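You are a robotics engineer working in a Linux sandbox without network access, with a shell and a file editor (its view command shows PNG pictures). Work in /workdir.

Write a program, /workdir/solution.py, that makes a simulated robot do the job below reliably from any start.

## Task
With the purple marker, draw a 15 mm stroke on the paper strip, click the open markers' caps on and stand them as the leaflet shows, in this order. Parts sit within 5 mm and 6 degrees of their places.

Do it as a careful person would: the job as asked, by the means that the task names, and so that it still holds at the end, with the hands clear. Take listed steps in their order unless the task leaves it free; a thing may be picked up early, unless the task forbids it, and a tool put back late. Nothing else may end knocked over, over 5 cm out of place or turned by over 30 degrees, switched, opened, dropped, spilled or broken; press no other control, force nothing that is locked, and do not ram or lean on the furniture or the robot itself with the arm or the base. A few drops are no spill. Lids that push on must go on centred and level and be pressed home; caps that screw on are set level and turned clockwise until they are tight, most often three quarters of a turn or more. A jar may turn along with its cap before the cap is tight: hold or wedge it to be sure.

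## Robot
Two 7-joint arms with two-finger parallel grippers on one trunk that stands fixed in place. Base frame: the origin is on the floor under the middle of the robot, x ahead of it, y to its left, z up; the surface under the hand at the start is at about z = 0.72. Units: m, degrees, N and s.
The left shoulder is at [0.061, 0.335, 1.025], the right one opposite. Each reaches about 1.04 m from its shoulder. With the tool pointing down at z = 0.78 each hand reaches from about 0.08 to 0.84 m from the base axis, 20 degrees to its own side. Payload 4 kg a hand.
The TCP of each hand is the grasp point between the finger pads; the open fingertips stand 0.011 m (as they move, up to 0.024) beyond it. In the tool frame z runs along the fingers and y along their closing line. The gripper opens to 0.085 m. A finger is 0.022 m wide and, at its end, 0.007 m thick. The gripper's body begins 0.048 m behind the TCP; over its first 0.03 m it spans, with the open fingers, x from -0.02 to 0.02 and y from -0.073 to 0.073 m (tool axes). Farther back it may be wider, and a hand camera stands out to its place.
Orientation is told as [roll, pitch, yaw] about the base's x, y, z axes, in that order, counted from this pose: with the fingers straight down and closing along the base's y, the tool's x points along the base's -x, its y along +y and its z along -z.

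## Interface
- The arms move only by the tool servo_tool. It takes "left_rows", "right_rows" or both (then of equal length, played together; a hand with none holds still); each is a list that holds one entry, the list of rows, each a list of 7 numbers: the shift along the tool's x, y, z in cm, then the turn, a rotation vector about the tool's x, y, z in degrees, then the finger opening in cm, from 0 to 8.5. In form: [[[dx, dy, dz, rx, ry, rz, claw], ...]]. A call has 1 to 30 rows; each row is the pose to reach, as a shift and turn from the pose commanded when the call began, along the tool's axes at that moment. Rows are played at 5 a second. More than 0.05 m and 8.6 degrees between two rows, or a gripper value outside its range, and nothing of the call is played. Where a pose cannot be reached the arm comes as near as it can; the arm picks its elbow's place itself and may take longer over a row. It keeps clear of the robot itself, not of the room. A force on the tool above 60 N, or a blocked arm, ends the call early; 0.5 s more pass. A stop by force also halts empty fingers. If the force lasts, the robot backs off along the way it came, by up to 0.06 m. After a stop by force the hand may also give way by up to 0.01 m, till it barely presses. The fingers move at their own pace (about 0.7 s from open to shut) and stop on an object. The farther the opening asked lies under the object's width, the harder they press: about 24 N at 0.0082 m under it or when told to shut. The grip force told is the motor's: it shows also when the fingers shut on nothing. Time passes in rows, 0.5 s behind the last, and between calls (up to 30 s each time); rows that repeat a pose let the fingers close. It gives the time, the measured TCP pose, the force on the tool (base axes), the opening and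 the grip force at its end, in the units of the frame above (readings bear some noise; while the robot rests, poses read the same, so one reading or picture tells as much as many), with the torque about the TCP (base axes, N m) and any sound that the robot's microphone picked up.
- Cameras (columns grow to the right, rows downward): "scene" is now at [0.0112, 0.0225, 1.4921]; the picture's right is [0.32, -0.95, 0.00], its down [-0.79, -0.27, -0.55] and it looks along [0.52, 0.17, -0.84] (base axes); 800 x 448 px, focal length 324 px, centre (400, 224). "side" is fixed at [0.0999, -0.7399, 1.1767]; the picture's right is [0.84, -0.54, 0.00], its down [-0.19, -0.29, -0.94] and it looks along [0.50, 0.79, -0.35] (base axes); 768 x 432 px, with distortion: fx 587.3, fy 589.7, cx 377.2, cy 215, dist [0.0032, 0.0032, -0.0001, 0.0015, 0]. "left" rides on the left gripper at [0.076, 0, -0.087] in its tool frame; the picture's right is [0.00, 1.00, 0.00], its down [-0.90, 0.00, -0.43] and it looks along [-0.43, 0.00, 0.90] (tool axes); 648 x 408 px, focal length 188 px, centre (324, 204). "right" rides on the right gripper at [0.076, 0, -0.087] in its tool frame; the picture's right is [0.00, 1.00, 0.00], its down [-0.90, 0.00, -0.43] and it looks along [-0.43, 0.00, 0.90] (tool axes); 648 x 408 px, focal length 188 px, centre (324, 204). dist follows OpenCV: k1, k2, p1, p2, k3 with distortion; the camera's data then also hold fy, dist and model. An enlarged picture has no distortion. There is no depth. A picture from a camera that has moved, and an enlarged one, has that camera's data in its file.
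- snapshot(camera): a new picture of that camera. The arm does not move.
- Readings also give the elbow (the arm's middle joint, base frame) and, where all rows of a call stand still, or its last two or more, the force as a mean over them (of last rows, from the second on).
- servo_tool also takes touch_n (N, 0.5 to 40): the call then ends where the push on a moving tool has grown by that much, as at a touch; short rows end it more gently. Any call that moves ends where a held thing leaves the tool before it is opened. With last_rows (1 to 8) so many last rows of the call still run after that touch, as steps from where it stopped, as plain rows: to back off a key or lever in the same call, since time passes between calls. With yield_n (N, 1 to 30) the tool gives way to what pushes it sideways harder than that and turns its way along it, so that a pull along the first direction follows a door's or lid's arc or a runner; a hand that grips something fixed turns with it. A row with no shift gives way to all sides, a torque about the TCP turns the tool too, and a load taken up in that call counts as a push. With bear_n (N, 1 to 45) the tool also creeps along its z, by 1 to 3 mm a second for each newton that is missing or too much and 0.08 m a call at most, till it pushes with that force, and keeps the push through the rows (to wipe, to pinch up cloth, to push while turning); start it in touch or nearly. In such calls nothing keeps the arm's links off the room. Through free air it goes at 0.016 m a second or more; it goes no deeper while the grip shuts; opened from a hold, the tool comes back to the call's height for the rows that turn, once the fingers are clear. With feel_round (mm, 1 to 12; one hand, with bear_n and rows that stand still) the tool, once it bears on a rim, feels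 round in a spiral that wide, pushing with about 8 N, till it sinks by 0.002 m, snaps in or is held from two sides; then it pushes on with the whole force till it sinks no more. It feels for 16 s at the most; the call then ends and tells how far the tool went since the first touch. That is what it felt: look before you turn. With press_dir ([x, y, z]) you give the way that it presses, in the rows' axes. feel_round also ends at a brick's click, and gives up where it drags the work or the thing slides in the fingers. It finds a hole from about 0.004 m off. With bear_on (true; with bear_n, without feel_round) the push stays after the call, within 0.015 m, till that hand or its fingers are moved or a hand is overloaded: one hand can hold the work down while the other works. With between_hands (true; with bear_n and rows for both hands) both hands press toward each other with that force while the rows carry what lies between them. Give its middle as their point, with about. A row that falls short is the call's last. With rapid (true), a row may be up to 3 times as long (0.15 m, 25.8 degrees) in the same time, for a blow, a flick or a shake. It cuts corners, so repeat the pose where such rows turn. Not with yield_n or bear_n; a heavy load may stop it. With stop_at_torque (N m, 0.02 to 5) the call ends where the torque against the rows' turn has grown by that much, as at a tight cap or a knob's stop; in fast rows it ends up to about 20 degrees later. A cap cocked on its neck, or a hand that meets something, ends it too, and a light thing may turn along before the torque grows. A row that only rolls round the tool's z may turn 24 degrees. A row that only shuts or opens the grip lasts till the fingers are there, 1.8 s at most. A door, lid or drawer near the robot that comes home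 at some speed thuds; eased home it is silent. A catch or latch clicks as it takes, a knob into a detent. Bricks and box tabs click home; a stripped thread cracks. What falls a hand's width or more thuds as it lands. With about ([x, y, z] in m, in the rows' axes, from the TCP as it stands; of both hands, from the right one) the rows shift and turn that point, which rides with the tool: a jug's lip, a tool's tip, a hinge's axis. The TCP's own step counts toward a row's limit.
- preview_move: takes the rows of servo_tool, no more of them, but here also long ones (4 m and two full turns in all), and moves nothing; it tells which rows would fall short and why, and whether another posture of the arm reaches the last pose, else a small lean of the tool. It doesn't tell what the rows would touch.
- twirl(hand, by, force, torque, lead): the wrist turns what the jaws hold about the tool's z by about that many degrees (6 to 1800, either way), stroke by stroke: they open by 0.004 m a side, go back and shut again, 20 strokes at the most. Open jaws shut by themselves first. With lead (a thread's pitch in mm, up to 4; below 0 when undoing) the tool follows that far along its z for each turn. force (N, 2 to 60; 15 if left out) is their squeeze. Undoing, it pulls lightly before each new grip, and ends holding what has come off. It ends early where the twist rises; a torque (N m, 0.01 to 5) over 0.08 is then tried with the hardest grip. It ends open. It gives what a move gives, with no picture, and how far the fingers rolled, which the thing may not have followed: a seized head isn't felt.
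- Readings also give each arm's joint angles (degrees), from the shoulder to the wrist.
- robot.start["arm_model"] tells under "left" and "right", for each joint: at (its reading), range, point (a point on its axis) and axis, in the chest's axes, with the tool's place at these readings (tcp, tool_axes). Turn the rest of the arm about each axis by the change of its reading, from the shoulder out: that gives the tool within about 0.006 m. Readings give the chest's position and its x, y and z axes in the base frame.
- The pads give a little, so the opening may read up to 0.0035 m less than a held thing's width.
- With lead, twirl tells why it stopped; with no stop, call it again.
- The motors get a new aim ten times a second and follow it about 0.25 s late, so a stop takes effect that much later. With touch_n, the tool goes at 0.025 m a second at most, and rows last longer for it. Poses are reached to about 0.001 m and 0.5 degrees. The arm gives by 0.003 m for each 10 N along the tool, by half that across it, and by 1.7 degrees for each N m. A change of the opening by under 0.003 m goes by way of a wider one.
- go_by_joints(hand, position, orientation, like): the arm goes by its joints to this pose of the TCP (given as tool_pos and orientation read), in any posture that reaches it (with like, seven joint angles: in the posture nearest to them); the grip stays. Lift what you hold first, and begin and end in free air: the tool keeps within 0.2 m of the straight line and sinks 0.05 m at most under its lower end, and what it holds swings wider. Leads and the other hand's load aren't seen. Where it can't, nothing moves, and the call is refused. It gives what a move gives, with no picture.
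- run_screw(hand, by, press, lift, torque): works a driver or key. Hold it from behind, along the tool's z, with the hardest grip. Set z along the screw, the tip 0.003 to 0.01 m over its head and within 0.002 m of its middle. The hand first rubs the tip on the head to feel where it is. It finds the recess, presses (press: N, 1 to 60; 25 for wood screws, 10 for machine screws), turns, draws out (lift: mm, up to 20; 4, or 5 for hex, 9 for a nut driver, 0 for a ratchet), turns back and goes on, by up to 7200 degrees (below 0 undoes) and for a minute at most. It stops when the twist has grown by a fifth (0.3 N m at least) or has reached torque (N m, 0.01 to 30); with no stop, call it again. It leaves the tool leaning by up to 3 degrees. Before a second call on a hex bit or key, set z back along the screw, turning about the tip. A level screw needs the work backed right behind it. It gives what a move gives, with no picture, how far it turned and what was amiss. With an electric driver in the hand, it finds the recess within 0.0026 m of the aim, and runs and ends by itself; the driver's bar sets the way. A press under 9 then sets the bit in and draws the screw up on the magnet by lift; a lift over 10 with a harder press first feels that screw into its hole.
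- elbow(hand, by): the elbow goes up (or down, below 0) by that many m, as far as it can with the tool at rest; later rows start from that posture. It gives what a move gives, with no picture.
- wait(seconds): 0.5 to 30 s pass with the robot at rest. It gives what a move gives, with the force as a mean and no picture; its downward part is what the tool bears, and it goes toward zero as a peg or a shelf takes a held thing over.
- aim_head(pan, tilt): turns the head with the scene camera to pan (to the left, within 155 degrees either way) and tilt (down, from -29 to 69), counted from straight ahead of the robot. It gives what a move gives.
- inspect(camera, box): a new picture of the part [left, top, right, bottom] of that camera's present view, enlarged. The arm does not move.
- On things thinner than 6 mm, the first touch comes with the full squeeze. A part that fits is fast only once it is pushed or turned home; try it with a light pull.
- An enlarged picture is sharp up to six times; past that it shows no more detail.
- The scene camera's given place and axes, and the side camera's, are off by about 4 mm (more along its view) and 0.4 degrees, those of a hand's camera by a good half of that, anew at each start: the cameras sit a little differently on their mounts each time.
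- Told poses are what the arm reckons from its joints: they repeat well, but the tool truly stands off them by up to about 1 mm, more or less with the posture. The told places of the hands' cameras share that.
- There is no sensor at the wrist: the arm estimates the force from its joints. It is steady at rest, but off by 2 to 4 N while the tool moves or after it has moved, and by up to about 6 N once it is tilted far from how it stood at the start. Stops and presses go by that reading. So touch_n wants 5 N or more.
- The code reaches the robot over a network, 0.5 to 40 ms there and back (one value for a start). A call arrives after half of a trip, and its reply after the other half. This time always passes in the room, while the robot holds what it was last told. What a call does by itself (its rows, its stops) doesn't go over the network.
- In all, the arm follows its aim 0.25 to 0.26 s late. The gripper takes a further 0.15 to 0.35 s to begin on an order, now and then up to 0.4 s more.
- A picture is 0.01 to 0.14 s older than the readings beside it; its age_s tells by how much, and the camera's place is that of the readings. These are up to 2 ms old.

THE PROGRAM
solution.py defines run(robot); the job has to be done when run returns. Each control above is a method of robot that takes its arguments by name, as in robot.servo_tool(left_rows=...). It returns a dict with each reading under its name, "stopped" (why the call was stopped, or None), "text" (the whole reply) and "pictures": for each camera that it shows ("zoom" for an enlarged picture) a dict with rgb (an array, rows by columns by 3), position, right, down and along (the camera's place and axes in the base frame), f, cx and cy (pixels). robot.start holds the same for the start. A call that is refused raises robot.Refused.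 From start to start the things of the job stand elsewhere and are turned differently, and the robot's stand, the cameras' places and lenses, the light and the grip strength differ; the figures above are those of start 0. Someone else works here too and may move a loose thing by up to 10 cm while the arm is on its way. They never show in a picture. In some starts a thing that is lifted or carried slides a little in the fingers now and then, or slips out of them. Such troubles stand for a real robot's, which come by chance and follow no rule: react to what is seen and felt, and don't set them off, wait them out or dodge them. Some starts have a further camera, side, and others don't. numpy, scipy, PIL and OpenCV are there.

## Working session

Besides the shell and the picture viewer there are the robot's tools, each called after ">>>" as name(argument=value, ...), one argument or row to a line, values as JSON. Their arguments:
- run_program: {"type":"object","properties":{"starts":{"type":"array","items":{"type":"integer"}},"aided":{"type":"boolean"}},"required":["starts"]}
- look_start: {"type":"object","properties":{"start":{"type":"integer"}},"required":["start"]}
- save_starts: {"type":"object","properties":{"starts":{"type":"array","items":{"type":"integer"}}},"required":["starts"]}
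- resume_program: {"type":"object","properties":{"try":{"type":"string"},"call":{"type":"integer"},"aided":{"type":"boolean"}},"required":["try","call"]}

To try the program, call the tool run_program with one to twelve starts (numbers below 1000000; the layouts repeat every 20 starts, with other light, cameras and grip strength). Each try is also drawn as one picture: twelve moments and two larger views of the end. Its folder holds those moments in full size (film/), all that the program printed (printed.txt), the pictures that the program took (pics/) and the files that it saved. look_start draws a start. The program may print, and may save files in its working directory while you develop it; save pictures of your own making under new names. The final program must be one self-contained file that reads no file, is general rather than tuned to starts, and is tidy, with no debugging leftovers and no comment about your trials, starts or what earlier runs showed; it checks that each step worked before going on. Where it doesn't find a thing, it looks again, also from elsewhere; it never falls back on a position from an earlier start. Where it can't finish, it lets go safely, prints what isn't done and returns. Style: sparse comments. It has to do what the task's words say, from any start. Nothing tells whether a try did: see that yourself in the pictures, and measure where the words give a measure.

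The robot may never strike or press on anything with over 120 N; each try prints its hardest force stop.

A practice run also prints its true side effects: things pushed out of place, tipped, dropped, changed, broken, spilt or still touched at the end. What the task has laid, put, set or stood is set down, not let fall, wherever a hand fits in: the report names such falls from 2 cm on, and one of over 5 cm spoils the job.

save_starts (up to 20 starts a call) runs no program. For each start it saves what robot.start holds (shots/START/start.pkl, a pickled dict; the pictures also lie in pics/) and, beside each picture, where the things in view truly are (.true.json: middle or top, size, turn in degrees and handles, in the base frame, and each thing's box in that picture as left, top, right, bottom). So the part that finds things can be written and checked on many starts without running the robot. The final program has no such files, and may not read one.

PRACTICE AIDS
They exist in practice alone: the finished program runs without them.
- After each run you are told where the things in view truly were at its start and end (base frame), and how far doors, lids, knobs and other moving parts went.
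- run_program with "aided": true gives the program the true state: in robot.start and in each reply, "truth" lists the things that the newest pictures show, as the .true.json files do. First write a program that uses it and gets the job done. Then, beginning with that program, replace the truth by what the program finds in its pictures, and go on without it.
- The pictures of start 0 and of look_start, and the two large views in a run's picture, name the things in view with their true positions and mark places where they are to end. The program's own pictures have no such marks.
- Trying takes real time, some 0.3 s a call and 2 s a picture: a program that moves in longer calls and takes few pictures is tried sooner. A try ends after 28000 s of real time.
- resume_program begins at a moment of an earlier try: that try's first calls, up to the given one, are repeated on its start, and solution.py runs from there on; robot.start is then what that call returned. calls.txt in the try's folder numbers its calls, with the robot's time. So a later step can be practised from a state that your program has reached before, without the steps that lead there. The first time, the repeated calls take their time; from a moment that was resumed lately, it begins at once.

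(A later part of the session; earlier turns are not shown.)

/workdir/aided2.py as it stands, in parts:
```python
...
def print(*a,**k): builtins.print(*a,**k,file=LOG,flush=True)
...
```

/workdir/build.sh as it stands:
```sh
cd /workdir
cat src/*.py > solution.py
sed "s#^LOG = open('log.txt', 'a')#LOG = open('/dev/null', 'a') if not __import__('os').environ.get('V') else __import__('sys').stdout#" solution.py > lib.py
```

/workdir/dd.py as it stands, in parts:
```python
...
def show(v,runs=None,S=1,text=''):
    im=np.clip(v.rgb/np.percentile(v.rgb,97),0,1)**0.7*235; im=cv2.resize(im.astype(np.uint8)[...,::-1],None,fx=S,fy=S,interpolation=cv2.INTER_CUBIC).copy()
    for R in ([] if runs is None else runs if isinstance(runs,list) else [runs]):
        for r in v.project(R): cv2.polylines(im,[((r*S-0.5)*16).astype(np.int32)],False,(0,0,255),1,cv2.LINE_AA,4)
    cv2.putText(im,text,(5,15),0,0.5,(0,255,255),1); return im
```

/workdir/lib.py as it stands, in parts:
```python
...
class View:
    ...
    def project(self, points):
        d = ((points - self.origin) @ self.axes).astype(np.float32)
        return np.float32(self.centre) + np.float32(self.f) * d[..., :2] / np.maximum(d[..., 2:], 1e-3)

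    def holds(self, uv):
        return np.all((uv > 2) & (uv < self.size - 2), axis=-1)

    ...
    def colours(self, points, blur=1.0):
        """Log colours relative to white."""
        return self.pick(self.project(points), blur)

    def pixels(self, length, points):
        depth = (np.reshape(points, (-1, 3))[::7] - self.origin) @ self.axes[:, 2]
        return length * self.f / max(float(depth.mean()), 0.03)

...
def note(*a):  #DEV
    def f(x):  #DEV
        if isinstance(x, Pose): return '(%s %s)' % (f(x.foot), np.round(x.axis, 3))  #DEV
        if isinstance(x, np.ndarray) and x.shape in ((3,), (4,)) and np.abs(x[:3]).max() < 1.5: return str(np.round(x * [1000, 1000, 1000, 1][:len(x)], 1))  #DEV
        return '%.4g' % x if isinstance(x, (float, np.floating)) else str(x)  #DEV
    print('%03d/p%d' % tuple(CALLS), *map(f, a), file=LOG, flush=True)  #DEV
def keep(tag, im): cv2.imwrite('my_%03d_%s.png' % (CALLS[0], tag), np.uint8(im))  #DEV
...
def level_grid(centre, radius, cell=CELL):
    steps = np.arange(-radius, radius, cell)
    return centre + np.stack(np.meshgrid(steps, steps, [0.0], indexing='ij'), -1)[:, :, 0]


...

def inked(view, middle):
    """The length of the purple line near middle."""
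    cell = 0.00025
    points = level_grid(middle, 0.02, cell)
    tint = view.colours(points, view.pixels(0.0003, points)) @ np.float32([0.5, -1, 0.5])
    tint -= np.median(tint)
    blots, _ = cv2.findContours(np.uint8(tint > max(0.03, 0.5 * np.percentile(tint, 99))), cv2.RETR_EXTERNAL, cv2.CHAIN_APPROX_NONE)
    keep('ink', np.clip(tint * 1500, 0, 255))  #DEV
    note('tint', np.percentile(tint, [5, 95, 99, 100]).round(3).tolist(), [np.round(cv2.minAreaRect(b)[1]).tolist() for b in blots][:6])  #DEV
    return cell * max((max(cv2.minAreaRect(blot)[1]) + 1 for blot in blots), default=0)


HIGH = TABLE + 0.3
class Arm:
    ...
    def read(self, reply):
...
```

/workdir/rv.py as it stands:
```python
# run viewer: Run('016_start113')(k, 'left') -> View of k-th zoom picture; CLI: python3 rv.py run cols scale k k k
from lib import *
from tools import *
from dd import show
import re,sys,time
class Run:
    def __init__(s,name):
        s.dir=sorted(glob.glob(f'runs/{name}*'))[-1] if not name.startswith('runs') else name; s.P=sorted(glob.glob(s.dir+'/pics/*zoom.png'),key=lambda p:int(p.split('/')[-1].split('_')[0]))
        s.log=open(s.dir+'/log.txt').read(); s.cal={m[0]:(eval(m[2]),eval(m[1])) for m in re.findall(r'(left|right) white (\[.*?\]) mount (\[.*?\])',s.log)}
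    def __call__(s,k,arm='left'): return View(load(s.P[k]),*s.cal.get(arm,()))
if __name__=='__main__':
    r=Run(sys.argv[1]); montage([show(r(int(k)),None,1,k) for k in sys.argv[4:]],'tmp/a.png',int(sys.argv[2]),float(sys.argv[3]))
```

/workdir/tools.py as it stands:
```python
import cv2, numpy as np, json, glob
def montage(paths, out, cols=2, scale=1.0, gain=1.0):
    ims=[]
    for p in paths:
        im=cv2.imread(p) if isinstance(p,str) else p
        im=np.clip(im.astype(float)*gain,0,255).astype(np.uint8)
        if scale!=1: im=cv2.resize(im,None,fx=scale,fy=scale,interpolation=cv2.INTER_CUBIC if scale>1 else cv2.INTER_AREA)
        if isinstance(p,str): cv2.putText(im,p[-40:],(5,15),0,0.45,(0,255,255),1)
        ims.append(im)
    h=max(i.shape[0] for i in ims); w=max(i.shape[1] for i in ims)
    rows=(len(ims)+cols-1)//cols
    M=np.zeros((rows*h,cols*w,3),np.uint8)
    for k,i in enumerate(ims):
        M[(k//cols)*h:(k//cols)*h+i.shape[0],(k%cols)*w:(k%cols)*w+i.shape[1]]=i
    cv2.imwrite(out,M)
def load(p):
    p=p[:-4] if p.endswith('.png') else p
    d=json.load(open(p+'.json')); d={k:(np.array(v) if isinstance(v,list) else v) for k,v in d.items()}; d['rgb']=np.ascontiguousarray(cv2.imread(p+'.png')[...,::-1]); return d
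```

```bash
cd /workdir && python3 - <<'E'
from rv import *
ims=[]
for n in ('211','214'):
    r=Run('021_start'+n)
    for k in (13,14): ims.append(show(r(k,'right'),None,1,f'{n} {k}')[70:340,124:524])
    print(open(r.P[13][:-4]+'.json').read()[:60], json.load(open(r.P[13][:-4]+'.json')).get('age_s'))
montage(ims,'tmp/a.png',2,1)
E
```

```text
{"position": [0.6164, 0.0173, 0.8272], "right": [-0.986, 0.1 0.031
{"position": [0.6875, -0.0306, 0.8266], "right": [-0.9849, 0 0.047
```

View /workdir/tmp/a.png

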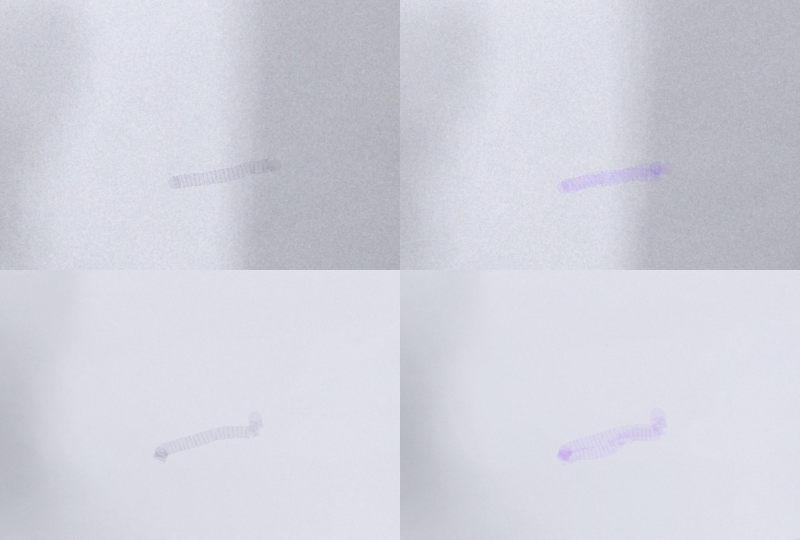

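```bash
cd /workdir && python3 - <<'E'
p='src/d_find.py'; s=open(p).read()
a=s.index('def inked')
s=s[:a]+'''def inked(view, middle):
    """The length of the pale line near middle; it is darker than the paper beside it, most of all in green."""
    cell = 0.00025
    points = level_grid(middle, 0.02, cell)
    light = view.colours(points, view.pixels(0.0004, points)) @ np.float32([-0.25, 1.5, -0.25])
    ink = cv2.morphologyEx(light, cv2.MORPH_BLACKHAT, cv2.getStructuringElement(cv2.MORPH_ELLIPSE, (25, 25)))
    ink = (ink - np.median(ink)) * view.holds(view.project(points))
    blots, _ = cv2.findContours(np.uint8(ink > max(0.02, 0.45 * np.percentile(ink, 99))), cv2.RETR_EXTERNAL, cv2.CHAIN_APPROX_NONE)
    keep('ink', np.clip(ink * 1500, 0, 255))  #DEV
    note('tint', np.percentile(ink, [5, 90, 99, 100]).round(3).tolist(), [np.round(cv2.minAreaRect(b)[1]).tolist() for b in blots][:6])  #DEV
    return cell * max((max(cv2.minAreaRect(blot)[1]) + 1 for blot in blots), default=0)
'''
open(p,'w').write(s)
E
sh build.sh; cat > t20.py <<'E'
from rv import *
import lib
ims=[]
lib.keep=lambda t,im: ims.append(cv2.cvtColor(np.ascontiguousarray(np.uint8(im).T[::-1]),cv2.COLOR_GRAY2BGR))
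lib.note=lambda *a: print(a[1],len(a[2]),end=' ')
for d in sorted(glob.glob('runs/01[89]_*')+glob.glob('runs/021_*')):
    r=Run(d); m=re.search(r'stroke \[(.*?)\]',r.log)
    mid=np.array(m.group(1).split(),float)/1000
    m=re.search(r'/p(\d+) drawn \S+ (\S+)',r.log)
    if m: print(d[5:],round((inked(r(int(m.group(1)),'right'),mid)-0.0018)*1000,1),'was',round(float(m.group(2))*1000,1))
montage(ims,'tmp/a.png',8,0.8)
E
python3 t20.py
```

```text
[-0.002, 0.007, 0.092, 0.181] 1 018_start200 15.5 was 15.5
[-0.005, 0.011, 0.106, 0.225] 2 018_start201 15.2 was 15.7
[-0.002, 0.013, 0.126, 0.192] 2 018_start202 29.4 was 14.9
[-0.003, 0.006, 0.088, 0.169] 1 018_start203 16.5 was 16.2
[-0.005, 0.01, 0.108, 0.231] 2 018_start205 11.4 was 8.9
[-0.002, 0.005, 0.122, 0.265] 4 018_start206 11.2 was 12.4
[-0.001, 0.006, 0.078, 0.173] 4 018_start208 13.8 was 13.4
[-0.002, 0.004, 0.083, 0.167] 3 018_start209 4.4 was 3.7
[-0.006, 0.01, 0.107, 0.3] 2 019_start201 25.9 was 15.7
[-0.004, 0.005, 0.096, 0.192] 1 019_start204 17.9 was 17.9
[-0.007, 0.009, 0.11, 0.17] 2 019_start205 16.3 was 16.4
[-0.002, 0.007, 0.118, 0.216] 2 019_start206 23.5 was 14.9
[-0.001, 0.003, 0.089, 0.179] 1 019_start209 15.1 was 15.1
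[-0.005, 0.01, 0.104, 0.2] 1 021_start210 16.9 was 16.7
[-0.005, 0.011, 0.06, 0.13] 2 021_start211 16.5 was -1.3
[-0.004, 0.011, 0.097, 0.15] 3 021_start212 17.0 was 16.7
[-0.005, 0.007, 0.091, 0.182] 1 021_start213 15.7 was 15.7
[-0.002, 0.005, 0.068, 0.181] 2 021_start214 16.7 was 0.2
[-0.005, 0.011, 0.123, 0.177] 2 021_start215 33.7 was 14.9
[-0.007, 0.008, 0.1, 0.154] 1 021_start216 17.1 was 16.8
[-0.002, 0.005, 0.099, 0.171] 1 021_start217 15.2 was 15.2
[-0.003, 0.011, 0.074, 0.152] 6 021_start218 15.7 was 15.2
[-0.004, 0.006, 0.077, 0.134] 2 021_start219 15.5 was 15.3
```

View /workdir/tmp/a.png

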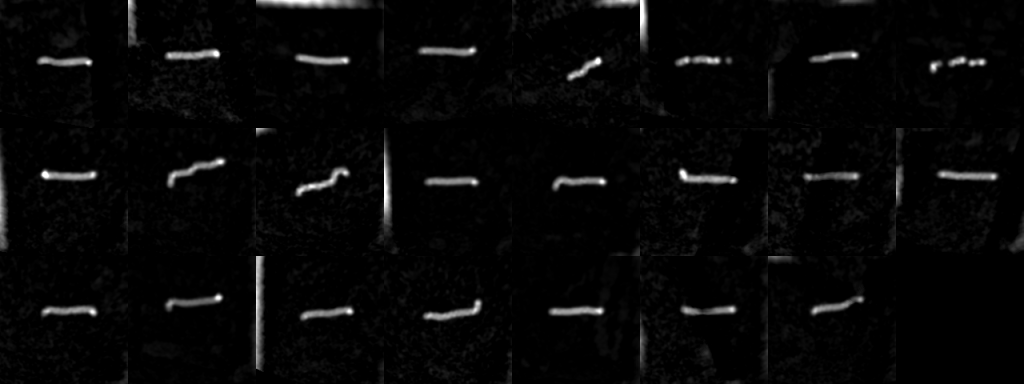

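```bash
cd /workdir && ls && wc -l src/*.py && cat build.sh
```

```text
__pycache__
aided1.py
aided2.py
an1.py
base.py
body.py
build.sh
cal.py
d8.py
dd.py
exp.py
keep
lg.py
lib.py
pics
runs
rv.py
shots
show.py
solution.py
src
start0
t10.py
t11.py
t12.py
t13.py
t14.py
t15.py
t16.py
t17.py
t18.py
t19.py
t2.py
t20.py
t3.py
t4.py
t5.py
t6.py
t7.py
t8.py
t9.py
t_mount.py
t_ov.py
tmp
tools.py
vw.py
  156 src/a_core.py
   19 src/b0_dev.py
   14 src/b_mount.py
   83 src/c_shapes.py
  261 src/d_find.py
  128 src/f_arm.py
  299 src/g_job.py
  960 total
cd /workdir
cat src/*.py > solution.py
sed "s#^LOG = open('log.txt', 'a')#LOG = open('/dev/null', 'a') if not __import__('os').environ.get('V') else __import__('sys').stdout#" solution.py > lib.py
```

```bash
cd /workdir && cat src/a_core.py src/b0_dev.py src/b_mount.py src/c_shapes.py
```

```text
"""Draw a test stroke with the purple marker, then cap each open marker and stand it behind its dot.

The right hand takes a marker from the tray and offers it nib up. The left hand clicks the cap
on, keeps hold of the cap and lowers the marker into its hole. Lengths in m, angles in degrees.
"""
import itertools
from collections import namedtuple
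from functools import partial

import cv2
import numpy as np
from scipy.optimize import linear_sum_assignment
from scipy.spatial.transform import Rotation

TABLE = 0.72
UP = np.array([0.0, 0.0, 1.0])
TOOL_DOWN = np.diag([-1.0, 1.0, -1.0])
CAMERA_AT = np.array([0.0757, 0.0, -0.0872])
CAMERA_AXES = np.array([[0, -0.9028, -0.43], [1, 0, 0], [0, -0.43, 0.9028]])


class Setback(Exception):
    """A step did not work; the job looks again and repeats it."""


def unit(v):
    return v / np.maximum(np.linalg.norm(v, axis=-1, keepdims=True), 1e-9)


def heading(yaw):
    a = np.radians(yaw)
    return np.stack([np.cos(a), np.sin(a), np.zeros_like(a)], -1)


def azimuth(v):
    return float(np.degrees(np.arctan2(v[1], v[0])))


def wrap(angle):
    return (angle + 180) % 360 - 180


def at_height(p, z):
    return np.array([p[0], p[1], z])


def facing(yaw, dip=0.0):
    """Tool axes: fingers down, camera side toward yaw, then tipped so that this side dips."""
    return Rotation.from_euler('ZY', [yaw, dip], degrees=True).as_matrix() @ np.diag([1.0, -1.0, -1.0])


def swing(a, b):
    """The least rotation that takes direction a to direction b."""
    normal = np.cross(a, b)
    return Rotation.from_rotvec(unit(normal) * np.arctan2(np.linalg.norm(normal), a @ b)).as_matrix()


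def lines(starts, ends, pieces):
    """Straight lines cut into runs of four points: (..., line, 3) to (..., run, 4, 3)."""
    t = ((np.arange(pieces)[:, None] + np.linspace(0, 1, 4)) / pieces)[..., None]
    starts, ends = np.asarray(starts)[..., None, None, :], np.asarray(ends)[..., None, None, :]
    runs = starts + t * (ends - starts)
    return runs.reshape(runs.shape[:-4] + (-1, 4, 3))


def arcs(centre, u, v, first=0, last=360, pieces=8):
    """Runs along centre + u cos + v sin."""
    a = np.radians(first + (last - first) * (np.arange(pieces)[:, None] + np.linspace(0, 1, 4)) / pieces)[..., None]
    centre, u, v = (np.asarray(x)[..., None, None, :] for x in (centre, u, v))
    return centre + u * np.cos(a) + v * np.sin(a)


def fit(score, start, step, reach, width, tries=3):
    """Maximise score(poses, edge width): a grid around start, then a shrinking cloud around its best cells."""
    cells = np.array(list(itertools.product(*[range(-r, r + 1) for r in reach])))
    values = np.concatenate([score(start + cells[k:k + 3000] * step, width) for k in range(0, len(cells), 3000)])
    draws = np.random.default_rng(0).standard_normal((9, 20 * len(step), len(step)))
    found = []
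    for _ in range(tries):
        cell = cells[np.argmax(values)]
        values[np.abs(cells - cell).max(1) <= 1] = -9
        spread = 0.6 * np.eye(len(step))
        for draw, band in zip(draws, np.geomspace(0.8, 0.3, len(draws))):
            cloud = cell + np.vstack([0 * draw[:1], draw, -draw]) @ spread.T
            value = score(start + cloud * step, width * band)
            best = cloud[np.argsort(-value)[:len(cloud) // 8]]
            spread = np.linalg.cholesky(0.8 * (best - cell).T @ (best - cell) / len(best) + 0.2 * spread @ spread.T)
            cell = best.mean(0)
        found.append((start + cell * step, float(value.max())))
    return max(found, key=lambda pair: pair[1])


class View:
    """A hand camera's picture; mount is the camera's shift in its own axes."""

    def __init__(self, picture, mount=(0, 0, 0), white=(1, 1, 1)):
        self.axes = np.stack([picture['right'], picture['down'], picture['along']], 1)
        self.tool = Rotation.from_matrix(self.axes @ CAMERA_AXES.T).as_matrix()
        self.tcp = picture['position'] - self.tool @ CAMERA_AT
        self.origin = picture['position'] + self.axes @ np.asarray(mount, float)
        self.f, self.centre = picture['f'], np.array([picture['cx'], picture['cy']])
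        self.size = np.array(picture['rgb'].shape[1::-1])
        self.rgb = (picture['rgb'].astype(np.float32) + 4) / np.float32(white)
        self.rgb /= np.percentile(self.rgb[::4, ::4].mean(-1), 90)
        self.raw, self.blurs = picture['rgb'], {}

    def white_of_table(self):
        pixels = self.raw[::3, ::3].reshape(-1, 3) + 4.0
        pixels = pixels[pixels.max(1) < 250]
        bright = pixels[pixels.sum(1) > 0.7 * np.percentile(pixels.sum(1), 90)]
        return np.median(bright / bright.mean(1, keepdims=True), 0)

    def log(self, blur):
        blur = round(min(max(blur, 0.6), 4), 1)
        if blur not in self.blurs:
            self.blurs[blur] = np.log(cv2.GaussianBlur(self.rgb, (0, 0), blur))
        return self.blurs[blur]

    def project(self, points):
        d = ((points - self.origin) @ self.axes).astype(np.float32)
        return np.float32(self.centre) + np.float32(self.f) * d[..., :2] / np.maximum(d[..., 2:], 1e-3)

    def holds(self, uv):
        return np.all((uv > 2) & (uv < self.size - 2), axis=-1)

    def shows(self, points):
        """Whether points are in the picture and not behind the hand."""
        eye, sight = (self.origin - self.tcp) @ self.tool, (points - self.origin) @ self.tool
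        x, y, _ = np.moveaxis(eye + sight * (0.015 - eye[2]) / np.maximum(sight[..., 2:], 1e-3), -1, 0)
        return self.holds(self.project(points)) & ((x > 0.013) | (np.abs(y) > 0.035 - x))

    def pick(self, uv, blur):
        flat = np.clip(uv.reshape(-1, 2) - 0.5, -9, 2000).astype(np.float32)
        out = cv2.remap(self.log(blur), np.resize(flat, (-(-len(flat) // 1024), 1024, 2)), None,
                        cv2.INTER_LINEAR, borderMode=cv2.BORDER_REPLICATE)
        return out.reshape(-1, 3)[:len(flat)].reshape(uv.shape[:-1] + (3,))

    def colours(self, points, blur=1.0):
        """Log colours relative to white."""
        return self.pick(self.project(points), blur)

    def pixels(self, length, points):
        depth = (np.reshape(points, (-1, 3))[::7] - self.origin) @ self.axes[:, 2]
        return length * self.f / max(float(depth.mean()), 0.03)

    def edges(self, runs, width):
        """How clearly each run lies on an edge of the picture, from 0 to 1."""
        pixels = max(self.pixels(width, runs), 1.0)
        uv = self.project(runs)
        middle = (uv[..., 1:, :] + uv[..., :-1, :]) / 2
        across = unit(np.diff(uv, axis=-2))[..., ::-1] * np.float32([pixels, -pixels])
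        step = (self.pick(middle + across, 0.6 * pixels) - self.pick(middle - across, 0.6 * pixels)).mean(-2)
        step = np.linalg.norm(step, axis=-1)
        return step / (step + 0.35) * self.holds(middle[..., 1, :])


LOG = open('log.txt', 'a')  #DEV
STOP = ''  #DEV
CALLS = [0, -1]  #DEV
def note(*a):  #DEV
    def f(x):  #DEV
        if isinstance(x, Pose): return '(%s %s)' % (f(x.foot), np.round(x.axis, 3))  #DEV
        if isinstance(x, np.ndarray) and x.shape in ((3,), (4,)) and np.abs(x[:3]).max() < 1.5: return str(np.round(x * [1000, 1000, 1000, 1][:len(x)], 1))  #DEV
        return '%.4g' % x if isinstance(x, (float, np.floating)) else str(x)  #DEV
    print('%03d/p%d' % tuple(CALLS), *map(f, a), file=LOG, flush=True)  #DEV
def keep(tag, im): cv2.imwrite('my_%03d_%s.png' % (CALLS[0], tag), np.uint8(im))  #DEV
np.set_printoptions(suppress=True, linewidth=200, precision=3)  #DEV
class Counted:  #DEV
    def __init__(s, robot): s.r, s.start, s.Refused = robot, robot.start, robot.Refused  #DEV
    def __getattr__(s, k):  #DEV
        def call(**kw):  #DEV
            r = getattr(s.r, k)(**kw); CALLS[0] += 1; CALLS[1] += k == 'inspect'  #DEV
            if r.get('stopped') or r.get('heard'): note('  >>', k, 't', r.get('t'), r.get('stopped'), r.get('heard'))  #DEV
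            return r  #DEV
        return call  #DEV
def fit_mount(view, gap):
    """The camera's true shift on its mount, from a view of the edges of its own open pads."""
    long = np.array([[(11, 1.3, -25), (11, 1.3, 5)], [(11, 6.5, -25), (11, 6.5, 5)],
                     [(-11, 0, -25), (-11, 0, 5)], [(-7, 0, 11), (7, 0, 11)]])
    short = np.array([[(10, 1.5, 9), (10, 6, 9)], [(11, 2, -26.4), (11, 6, -26.4)]])
    pad = np.vstack([lines(long[:, 0], long[:, 1], 4), lines(short[:, 0], short[:, 1], 3)]) / 1000 + [0, gap / 2, 0]
    runs = view.tcp + np.vstack([pad, pad * [1, -1, 1]]) @ view.tool.T

    def score(shifts, width):
        return view.edges(runs - (shifts @ view.axes.T)[:, None, None], width).mean(-1)

    return fit(score, np.zeros(3), [0.001, 0.001, 0.0015], [7, 7, 7], 0.0007)


Pose = namedtuple('Pose', 'foot axis')


class Shape:
    """A round thing's outline, in mm from its foot along its axis.

    sides: (from, radius, to, radius, pieces); rims: (at, radius, the way its face looks or 0, pieces).
    """

    def __init__(self, sides, rims):
        runs, looks = [], []
        for s0, r0, s1, r1, pieces in sides:
            runs += list(lines([(s0, r0, 0), (s0, -r0, 0)], [(s1, r1, 0), (s1, -r1, 0)], pieces))
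            looks += [0] * 2 * pieces
        for s, r, face, pieces in rims:
            runs += list(arcs((s, 0, 0), (0, r, 0), (0, 0, r), 0, 180 + 180 * abs(face), pieces * (1 + abs(face))))
            looks += [0] * pieces + [face] * pieces * abs(face)
        self.runs, self.looks = np.array(runs) / 1000, np.array(looks)
        self.length = self.runs[..., 0].max()

    def outline(self, view, pose):
        """The runs as this view would see them, and which of them face it."""
        eye = view.origin - pose.foot
        side = unit(np.cross(eye, pose.axis))
        frame = np.stack([np.broadcast_to(pose.axis, side.shape), side, np.cross(pose.axis, side)], -2)
        runs = (self.runs.reshape(-1, 3) @ frame).reshape(frame.shape[:-2] + self.runs.shape) + pose.foot[..., None, None, :]
        return runs, self.looks * (np.sum(eye * pose.axis, -1)[..., None] - self.runs[:, 0, 0]) >= 0

    def match(self, view, pose, width):
        runs, shown = self.outline(view, pose)
        return (view.edges(runs, width) * shown).sum(-1) / shown.sum(-1)


class Hanging(Shape):
    """Seen from above, a white barrel's foot is the one edge with much more blue inside than outside."""

    def match(self, view, pose, width):
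        rim = pose.foot + 0.008 * np.cross(pose.axis, unit(np.cross(view.origin - pose.foot, pose.axis)))
        rise = view.colours(rim + 0.004 * pose.axis, 2) - view.colours(rim - 0.004 * pose.axis, 2)
        return super().match(view, pose, width) + 0.1 * (np.tanh(rise[..., 2] / 0.25) - 1)


MARKER = Shape([(3, 8, 101, 8, 6), (108, 5.5, 116, 5.5, 1), (117.3, 5.5, 126, 2.7, 1), (126.3, 2.25, 130, 2, 1), (130.4, 1.6, 132, 0.2, 1)],
               [(0.2, 7.7, -1, 2), (4.5, 8, 0, 2), (104.3, 7.8, 1, 2), (126, 2.4, 0, 1)])
MARKER_TOP = Shape([(80, 8, 103, 8, 1), (108, 5.5, 116, 5.5, 1), (126.3, 2.25, 131, 1.7, 1)],
                   [(104, 7.9, 1, 4), (116, 5.5, 1, 3), (126, 2.3, 0, 2)])
CAP = Shape([(1, 8.5, 32, 7.65, 2)], [(0, 8.5, -1, 4), (34, 7.3, 1, 4), (34, 5.6, 1, 3)])
CAP_MOUTH = Shape([(1, 8.5, 13, 8.2, 3)], [(0, 8.5, -1, 3)])
CAPPED = Hanging([(2, 8, 100, 8, 4), (105, 8.5, 136, 7.65, 1)], [(0.2, 7.8, -1, 6), (104, 8.5, 0, 4), (138, 7.3, 1, 3), (138, 5.6, 1, 2)])
PADS, FINGERTIPS = np.array([0, 0, 0.014]), np.array([0, 0, 0.024])


def in_room(grip, tcp, axes):
    return Pose(tcp + grip.foot @ axes.T, grip.axis @ axes.T)


def slid(grip, change):
    """The grip after a slide along the axis, across it, toward a pad, and a pivot between the pads."""
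    along, across, aside, pivot = np.moveaxis(change, -1, 0)[..., None]
    y, cos, sin = np.array([0.0, 1.0, 0.0]), np.cos(np.radians(pivot)), np.sin(np.radians(pivot))
    axis, lever = (v * cos + np.cross(y, v) * sin for v in (grip.axis, grip.foot - PADS))
    return Pose(PADS + lever + along * axis + across * np.cross(y, axis) + aside * y, axis)


def fit_grip(grip, step, reach, shape, view, other_shape=None, other_view=None):
    """How a thing sits in the fingers, from the hand's own view and perhaps the other hand's."""
    def score(changes, width):
        own = changes[:, :4]
        value = shape.match(view, in_room(slid(grip, own), view.tcp, view.tool), width)
        if other_view is not None:
            # The two arms disagree a little about where they are.
            other = own + changes[:, 4:] @ np.eye(2, 4, 1)
            value = (value + other_shape.match(other_view, in_room(slid(grip, other), view.tcp, view.tool), width)) / 2
        return value - np.log1p((changes / usual) ** 2).sum(1) * 0.01

    count = 4 if other_view is None else 6
    usual = np.array([0.004, 0.0015, 0.0005, 2.5, 0.001, 0.0015])[:count]
    change, value = fit(score, np.zeros(count), np.array([*step, 0.0008, 0.001])[:count], [*reach, 0, 1][:count], 0.0008, tries=4)
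    if other_view is not None:
        change[1] += change[4]
    return slid(grip, change[:4]), value
```

```bash
cd /workdir && cat src/d_find.py
```

```text
CELL = 0.002
# Cap, nib and dot, in percent of white.
PAINT = {'purple': [(37, 21, 62), (30, 18, 48), (49, 32, 73)], 'yellow': [(92, 75, 6), (81, 66, 14), (105, 88, 28)],
         'orange': [(77, 33, 6), (55, 24, 9), (105, 54, 26)], 'pink': [(100, 53, 75), (73, 31, 50), (105, 50, 75)],
         'lime': [(42, 72, 18), (15, 37, 23), (60, 90, 32)], 'teal': [(14, 59, 64), (10, 35, 36), (32, 70, 73)],
         'brown': [(31, 18, 10), (28, 18, 14), (49, 34, 25)], 'grey': [(51, 52, 55), (38, 39, 41), (58, 58, 59)]}
CAP_PAINT, NIB_PAINT, DOT_PAINT = (dict(zip(PAINT, np.array(column) / 100)) for column in zip(*PAINT.values()))
BAMBOO = np.array([0.8, 0.64, 0.43])

HOLES = np.array([(x, y, 0) for y in (29, -17) for x in (63, 21, -21, -63)]) / 1000
DOTS = HOLES - [0, 0.0185, 0]
CORNERS = np.array([(92, 48, 0), (-92, 48, 0), (-92, -48, 0), (92, -48, 0)]) / 1000
STAND_TOP, PAPER_TOP = TABLE + 0.0465, TABLE + 0.001
HOLE_DEPTH = 0.0385
STANDING = CAPPED.length - HOLE_DEPTH
STAND_EDGES = np.vstack([*arcs(DOTS, (0.0055, 0, 0), (0, 0.0055, 0), pieces=4),
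                         *arcs(HOLES - 0.0014 * UP, (0.0085, 0, 0), (0, 0.0085, 0), pieces=4),
                         lines(CORNERS, np.roll(CORNERS, 1, 0), 4)])


def placed(place, points):
    """A thing's points in the room; a place is x, y, z and yaw."""
    frame = np.stack([heading(place[..., 3]), heading(place[..., 3] + 90), 0 * place[..., :3] + UP], -2)
    return (points.reshape(-1, 3) @ frame + place[..., None, :3]).reshape(place.shape[:-1] + points.shape)


def unlike(colours, paint):
    """How far log colours are from a paint; shade counts less than hue."""
    d = np.log((np.exp(colours) + 0.05) / (paint + 0.05))
    shade = d.mean(-1, keepdims=True)
    return np.sqrt(np.sum((d - shade) ** 2, -1) + 0.3 * shade[..., 0] ** 2)


def unlike_in_any_light(colours, paint):
    """The same for a surface that may lie in shadow or catch a gloss."""
    return np.min([unlike(colours, light * (paint + gloss)) for light in (1, 0.6, 0.35) for gloss in (0, 0.06, 0.12)], 0)


def likeness(view, points, paint):
    """From 0 to 1."""
    colours = view.colours(points, view.pixels(0.0015, points))
    return view.shows(points) * np.exp(-(unlike_in_any_light(colours, paint) / 0.3) ** 2)


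def likest(colour, paints):
    return min(paints, key=lambda name: unlike(colour, paints[name]))


def is_cap(colour, name):
    cost = {other: unlike_in_any_light(colour, paint) for other, paint in CAP_PAINT.items()}
    return cost[name] <= min(0.55, *cost.values())


def named(things, colours, paints, limit):
    """Give each paint to one thing at most."""
    if not things:
        return {}
    cost = np.minimum([unlike(np.array(colours), paint) for paint in paints.values()], limit)
    return {list(paints)[k]: things[i] for k, i in zip(*linear_sum_assignment(cost)) if cost[k, i] < limit}


def level_grid(centre, radius, cell=CELL):
    steps = np.arange(-radius, radius, cell)
    return centre + np.stack(np.meshgrid(steps, steps, [0.0], indexing='ij'), -1)[:, :, 0]


def peaks(values, count):
    """The cells of the highest local maxima."""
    cells = np.argwhere(values == cv2.dilate(values, np.ones((9, 9))))
    return [tuple(cell) for cell in cells[np.argsort(-values[tuple(cells.T)])[:count]]]


def sweep(grid, layers, points, layer_of, count):
    """The best places for a flat pattern whose points each read one of the layers."""
    size, pad, yaws = len(grid), int(np.linalg.norm(points, axis=1).max() / CELL) + 2, np.arange(-180, 180, 3)
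    layers = np.pad(np.float32(layers), [(0, 0), (pad, pad), (pad, pad)])
    totals = []
    for yaw in yaws:
        cells = pad + np.rint(placed(np.array([0, 0, 0, yaw]), points) / CELL).astype(int)
        totals.append(sum(layers[k, i:i + size, j:j + size] for k, (i, j, _) in zip(layer_of(yaw), cells)))
    totals = np.array(totals)
    return [np.append(grid[cell], yaws[np.argmax(totals[(..., *cell)])]) for cell in peaks(totals.max(0), count)]


def sweep_edges(view, centre, radius, runs, count):
    """Likely places of an outline that lies flat at the height of centre."""
    grid, half = level_grid(centre, radius), 0.003 * heading(np.arange(0, 180, 15))
    layers = [view.edges(grid[:, :, None] + dash, CELL) for dash in lines(-half, half, 1)]
    slopes = np.array([azimuth(run[-1] - run[0]) for run in runs])
    return sweep(grid, layers, runs[:, 1:3].mean(1), lambda yaw: np.rint((slopes + yaw) / 15).astype(int) % 12, count)


class Stand:
    """The stand: which hole each colour has, and which colours stand in it."""

    def __init__(self):
        self.holes, self.stood = {}, []

    def hole(self, place, name):
        return placed(place, HOLES[self.holes[name]])

    def marks(self):
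        """The dots and the tops of the standing caps, each with its paint."""
        return ([(DOTS[k], DOT_PAINT[name]) for name, k in self.holes.items()]
                + [(HOLES[self.holes[name]] + STANDING * UP, CAP_PAINT[name]) for name in self.stood])

    def clear(self, view, place, points):
        """Whether neither the hand nor a standing marker hides points of the stand."""
        points = placed(place, points)
        rise = np.linspace(0.002, STANDING, 21)[:, None] + place[2] - points[:, 2]
        sight = points + rise[..., None] * (view.origin - points) / (view.origin - points)[:, 2:]
        hidden = np.zeros(rise.shape, bool)
        for name in self.stood:
            hidden |= (np.linalg.norm((sight - self.hole(place, name))[..., :2], axis=-1) < 0.0095) & (rise > 0.001)
        return view.shows(points) & ~hidden.any(0)

    def fit(self, view, place):
        runs = STAND_EDGES[self.clear(view, place, STAND_EDGES[:, 1])]
        if len(runs) < 12:
            return place, 0.0

        def score(places, width):
            odd = ((places[:, 2] - STAND_TOP) / 0.002) ** 2 + np.log1p((places[:, 3] - place[3]) ** 2)
            return view.edges(placed(places, runs), width).mean(-1) - 0.01 * odd

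        return fit(score, place, np.array([0.0015, 0.0015, 0.001, 1.5]), [3, 3, 0, 2], 0.0015, tries=2)

    def agrees(self, view, place):
        """How well the marks in view show their own colours."""
        shares = [likeness(view, placed(place, mark), paint) for mark, paint in self.marks() if self.clear(view, place, mark[None])]
        return (sum(shares) + 0.25) / (len(shares) + 0.5)

    def find_empty(self, view, centre, radius):
        between = np.vstack([HOLES, DOTS])[:, None] + [(0.019, 0, 0), (-0.019, 0, 0)]
        found = []
        for place in sweep_edges(view, at_height(centre, STAND_TOP), radius, STAND_EDGES, 8):
            if np.mean(unlike(view.colours(placed(place, between)), BAMBOO) < 0.3) > 0.5:
                # Turned half round, the holes nearly fall on the dots.
                turned = np.append(placed(place, DOTS[0] + HOLES[7]), place[3] + 180)
                found += [self.fit(view, place), self.fit(view, turned)]
        place, score = max(found, key=lambda pair: pair[1], default=(None, 0))
        note('empty stand', place, [round(f[1], 2) for f in found])  #DEV
        return {'stand': place} if score > 0.45 else {}

    def find(self, view, centre, radius):
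        if not self.holes:
            return self.find_empty(view, centre, radius)
        grid, marks = level_grid(at_height(centre, STAND_TOP), radius), self.marks()
        layers = [likeness(view, grid + mark[2] * UP, paint) for mark, paint in marks]
        place, score = self.fit(view, sweep(grid, layers, np.array([mark for mark, _ in marks]), lambda yaw: range(len(marks)), 1)[0])
        note('stand', place, score, self.agrees(view, place))  #DEV
        return {'stand': place} if score > 0.42 and self.agrees(view, place) > 0.5 else {}


def lying(place, length):
    return Pose(place[..., :3] - length / 2 * heading(place[..., 3]), heading(place[..., 3]))


def fit_lying(view, shape, place, reach):
    def score(places, width):
        return shape.match(view, lying(places, shape.length), width) - 0.01 * np.log1p(((places[:, 2] - place[2]) / 0.002) ** 2)

    return fit(score, place, np.array([0.0015, 0.0015, 0.002, 1.0]), reach, 0.0012, tries=2)


def paint_on(view, pose, along, radius):
    """The colours on the side of a round thing that faces the camera."""
    points = pose.foot + np.reshape(along, (-1, 1)) * pose.axis
    points = points + radius * np.cross(pose.axis, unit(np.cross(view.origin - points, pose.axis)))
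    return view.colours(points, view.pixels(0.0007, points))


def nib_paint(view, pose):
    return paint_on(view, pose, 0.1285, 0.001)[0]


def find_markers(view, centre, radius, names):
    places, colours = [], []
    flat = MARKER.runs * [1, 1, 0] - [MARKER.length / 2, 0, 0]
    for place in sweep_edges(view, at_height(centre, TABLE + 0.018), radius, flat, 30):
        if np.percentile(paint_on(view, lying(place, MARKER.length), np.arange(0.01, 0.12, 0.003), 0.008).mean(1), 30) > -1.0:
            place, score = fit_lying(view, MARKER, place, [2, 1, 0, 1])
            if score > 0.62 and all(np.linalg.norm(place[:3] - other[:3]) > 0.01 for other in places):
                places.append(place)
                colours.append(nib_paint(view, lying(place, MARKER.length)))
                note(' marker', place, round(score, 2), likest(colours[-1], NIB_PAINT), round(float(unlike(colours[-1], NIB_PAINT[likest(colours[-1], NIB_PAINT)])), 2))  #DEV
    return named(places, colours, {name: NIB_PAINT[name] for name in names}, 0.5)


def fit_upright(view, shape, foot, reach):
    def score(spots, width):
        return shape.match(view, Pose(np.column_stack([spots, np.full(len(spots), foot[2])]), UP), width)

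    spot, value = fit(score, foot[:2], np.array([0.001, 0.001]), [reach, reach], 0.001, tries=2)
    return at_height(spot, foot[2]), value


def top_paint(view, tops):
    points = tops[..., None, :] + 0.003 * heading(np.arange(0, 360, 72))
    return np.median(view.colours(points, view.pixels(0.001, points)), -2)


def roundness(view, tops, width):
    """How clearly the weaker part of a cap top's rim shows."""
    rim = arcs(tops, (0.0074, 0, 0), (0, 0.0074, 0))
    return np.sort(view.edges(rim, width), -1)[..., :5].mean(-1)


def find_caps(view, centre, radius, names):
    tops = level_grid(at_height(centre, TABLE + 0.008 + CAP.length), radius)
    outline = np.float32([roundness(view, row, 0.0015) + CAP.match(view, Pose(row - CAP.length * UP, UP), 0.0015) for row in tops]) / 2
    paint = top_paint(view, tops)
    found = {}
    for name in names:
        tries = []
        for cell in peaks(np.float32(outline - 0.5 * unlike(paint, CAP_PAINT[name])), 4):
            foot, score = fit_upright(view, CAP, tops[cell] - CAP.length * UP, 4)
            top = foot + CAP.length * UP
            colour = top_paint(view, top)
            if is_cap(colour, name):
                tries.append(((score + roundness(view, top, 0.0008)) / 2 - 0.3 * unlike(colour, CAP_PAINT[name]), foot))
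        score, foot = max(tries, key=lambda pair: pair[0], default=(0, None))
        note(name, 'cap', [round(float(t[0]), 2) for t in tries], foot)  #DEV
        if score > 0.3:
            found[name] = foot
    return found


def paper_likeness(view, points):
    """From 0 to 1; paper is a shade bluer than the table."""
    colours = view.colours(points, view.pixels(0.002, points))
    light = view.shows(points) & (colours.mean(-1) > -1.0) & (np.ptp(colours, axis=-1) < 0.15)
    return light * np.clip((colours[..., 2] - colours[..., 1] - 0.015) / 0.035, 0, 1)


def find_paper(view, centre, radius):
    grid = level_grid(at_height(centre, PAPER_TOP), radius)
    along = np.linspace(-0.14, 0.14, 15)
    inside = np.array([(x, y, 0) for x in along for y in (-0.04, 0, 0.04)])
    outside = np.array([(x, y, 0) for x in along for y in (-0.054, 0.054)] + [(x, y, 0) for x in (-0.156, 0.156) for y in (-0.03, 0, 0.03)])
    blue = paper_likeness(view, grid)
    paper = sweep(grid, [blue, -blue], np.vstack([inside, outside]), lambda yaw: [0] * len(inside) + [1] * len(outside), 1)[0]
    paper[3] = (paper[3] + 90) % 180 - 90
    contrast = paper_likeness(view, placed(paper, inside)).mean() - paper_likeness(view, placed(paper, outside)).mean()
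    note('paper', paper, contrast)  #DEV
    return {'paper': paper} if contrast > 0.3 else {}


def inked(view, middle):
    """The length of the pale line near middle; it is darker than the paper beside it, most of all in green."""
    cell = 0.00025
    points = level_grid(middle, 0.02, cell)
    light = view.colours(points, view.pixels(0.0004, points)) @ np.float32([-0.25, 1.5, -0.25])
    ink = cv2.morphologyEx(light, cv2.MORPH_BLACKHAT, cv2.getStructuringElement(cv2.MORPH_ELLIPSE, (25, 25)))
    ink = (ink - np.median(ink)) * view.holds(view.project(points))
    blots, _ = cv2.findContours(np.uint8(ink > max(0.02, 0.45 * np.percentile(ink, 99))), cv2.RETR_EXTERNAL, cv2.CHAIN_APPROX_NONE)
    keep('ink', np.clip(ink * 1500, 0, 255))  #DEV
    note('tint', np.percentile(ink, [5, 90, 99, 100]).round(3).tolist(), [np.round(cv2.minAreaRect(b)[1]).tolist() for b in blots][:6])  #DEV
    return cell * max((max(cv2.minAreaRect(blot)[1]) + 1 for blot in blots), default=0)
```

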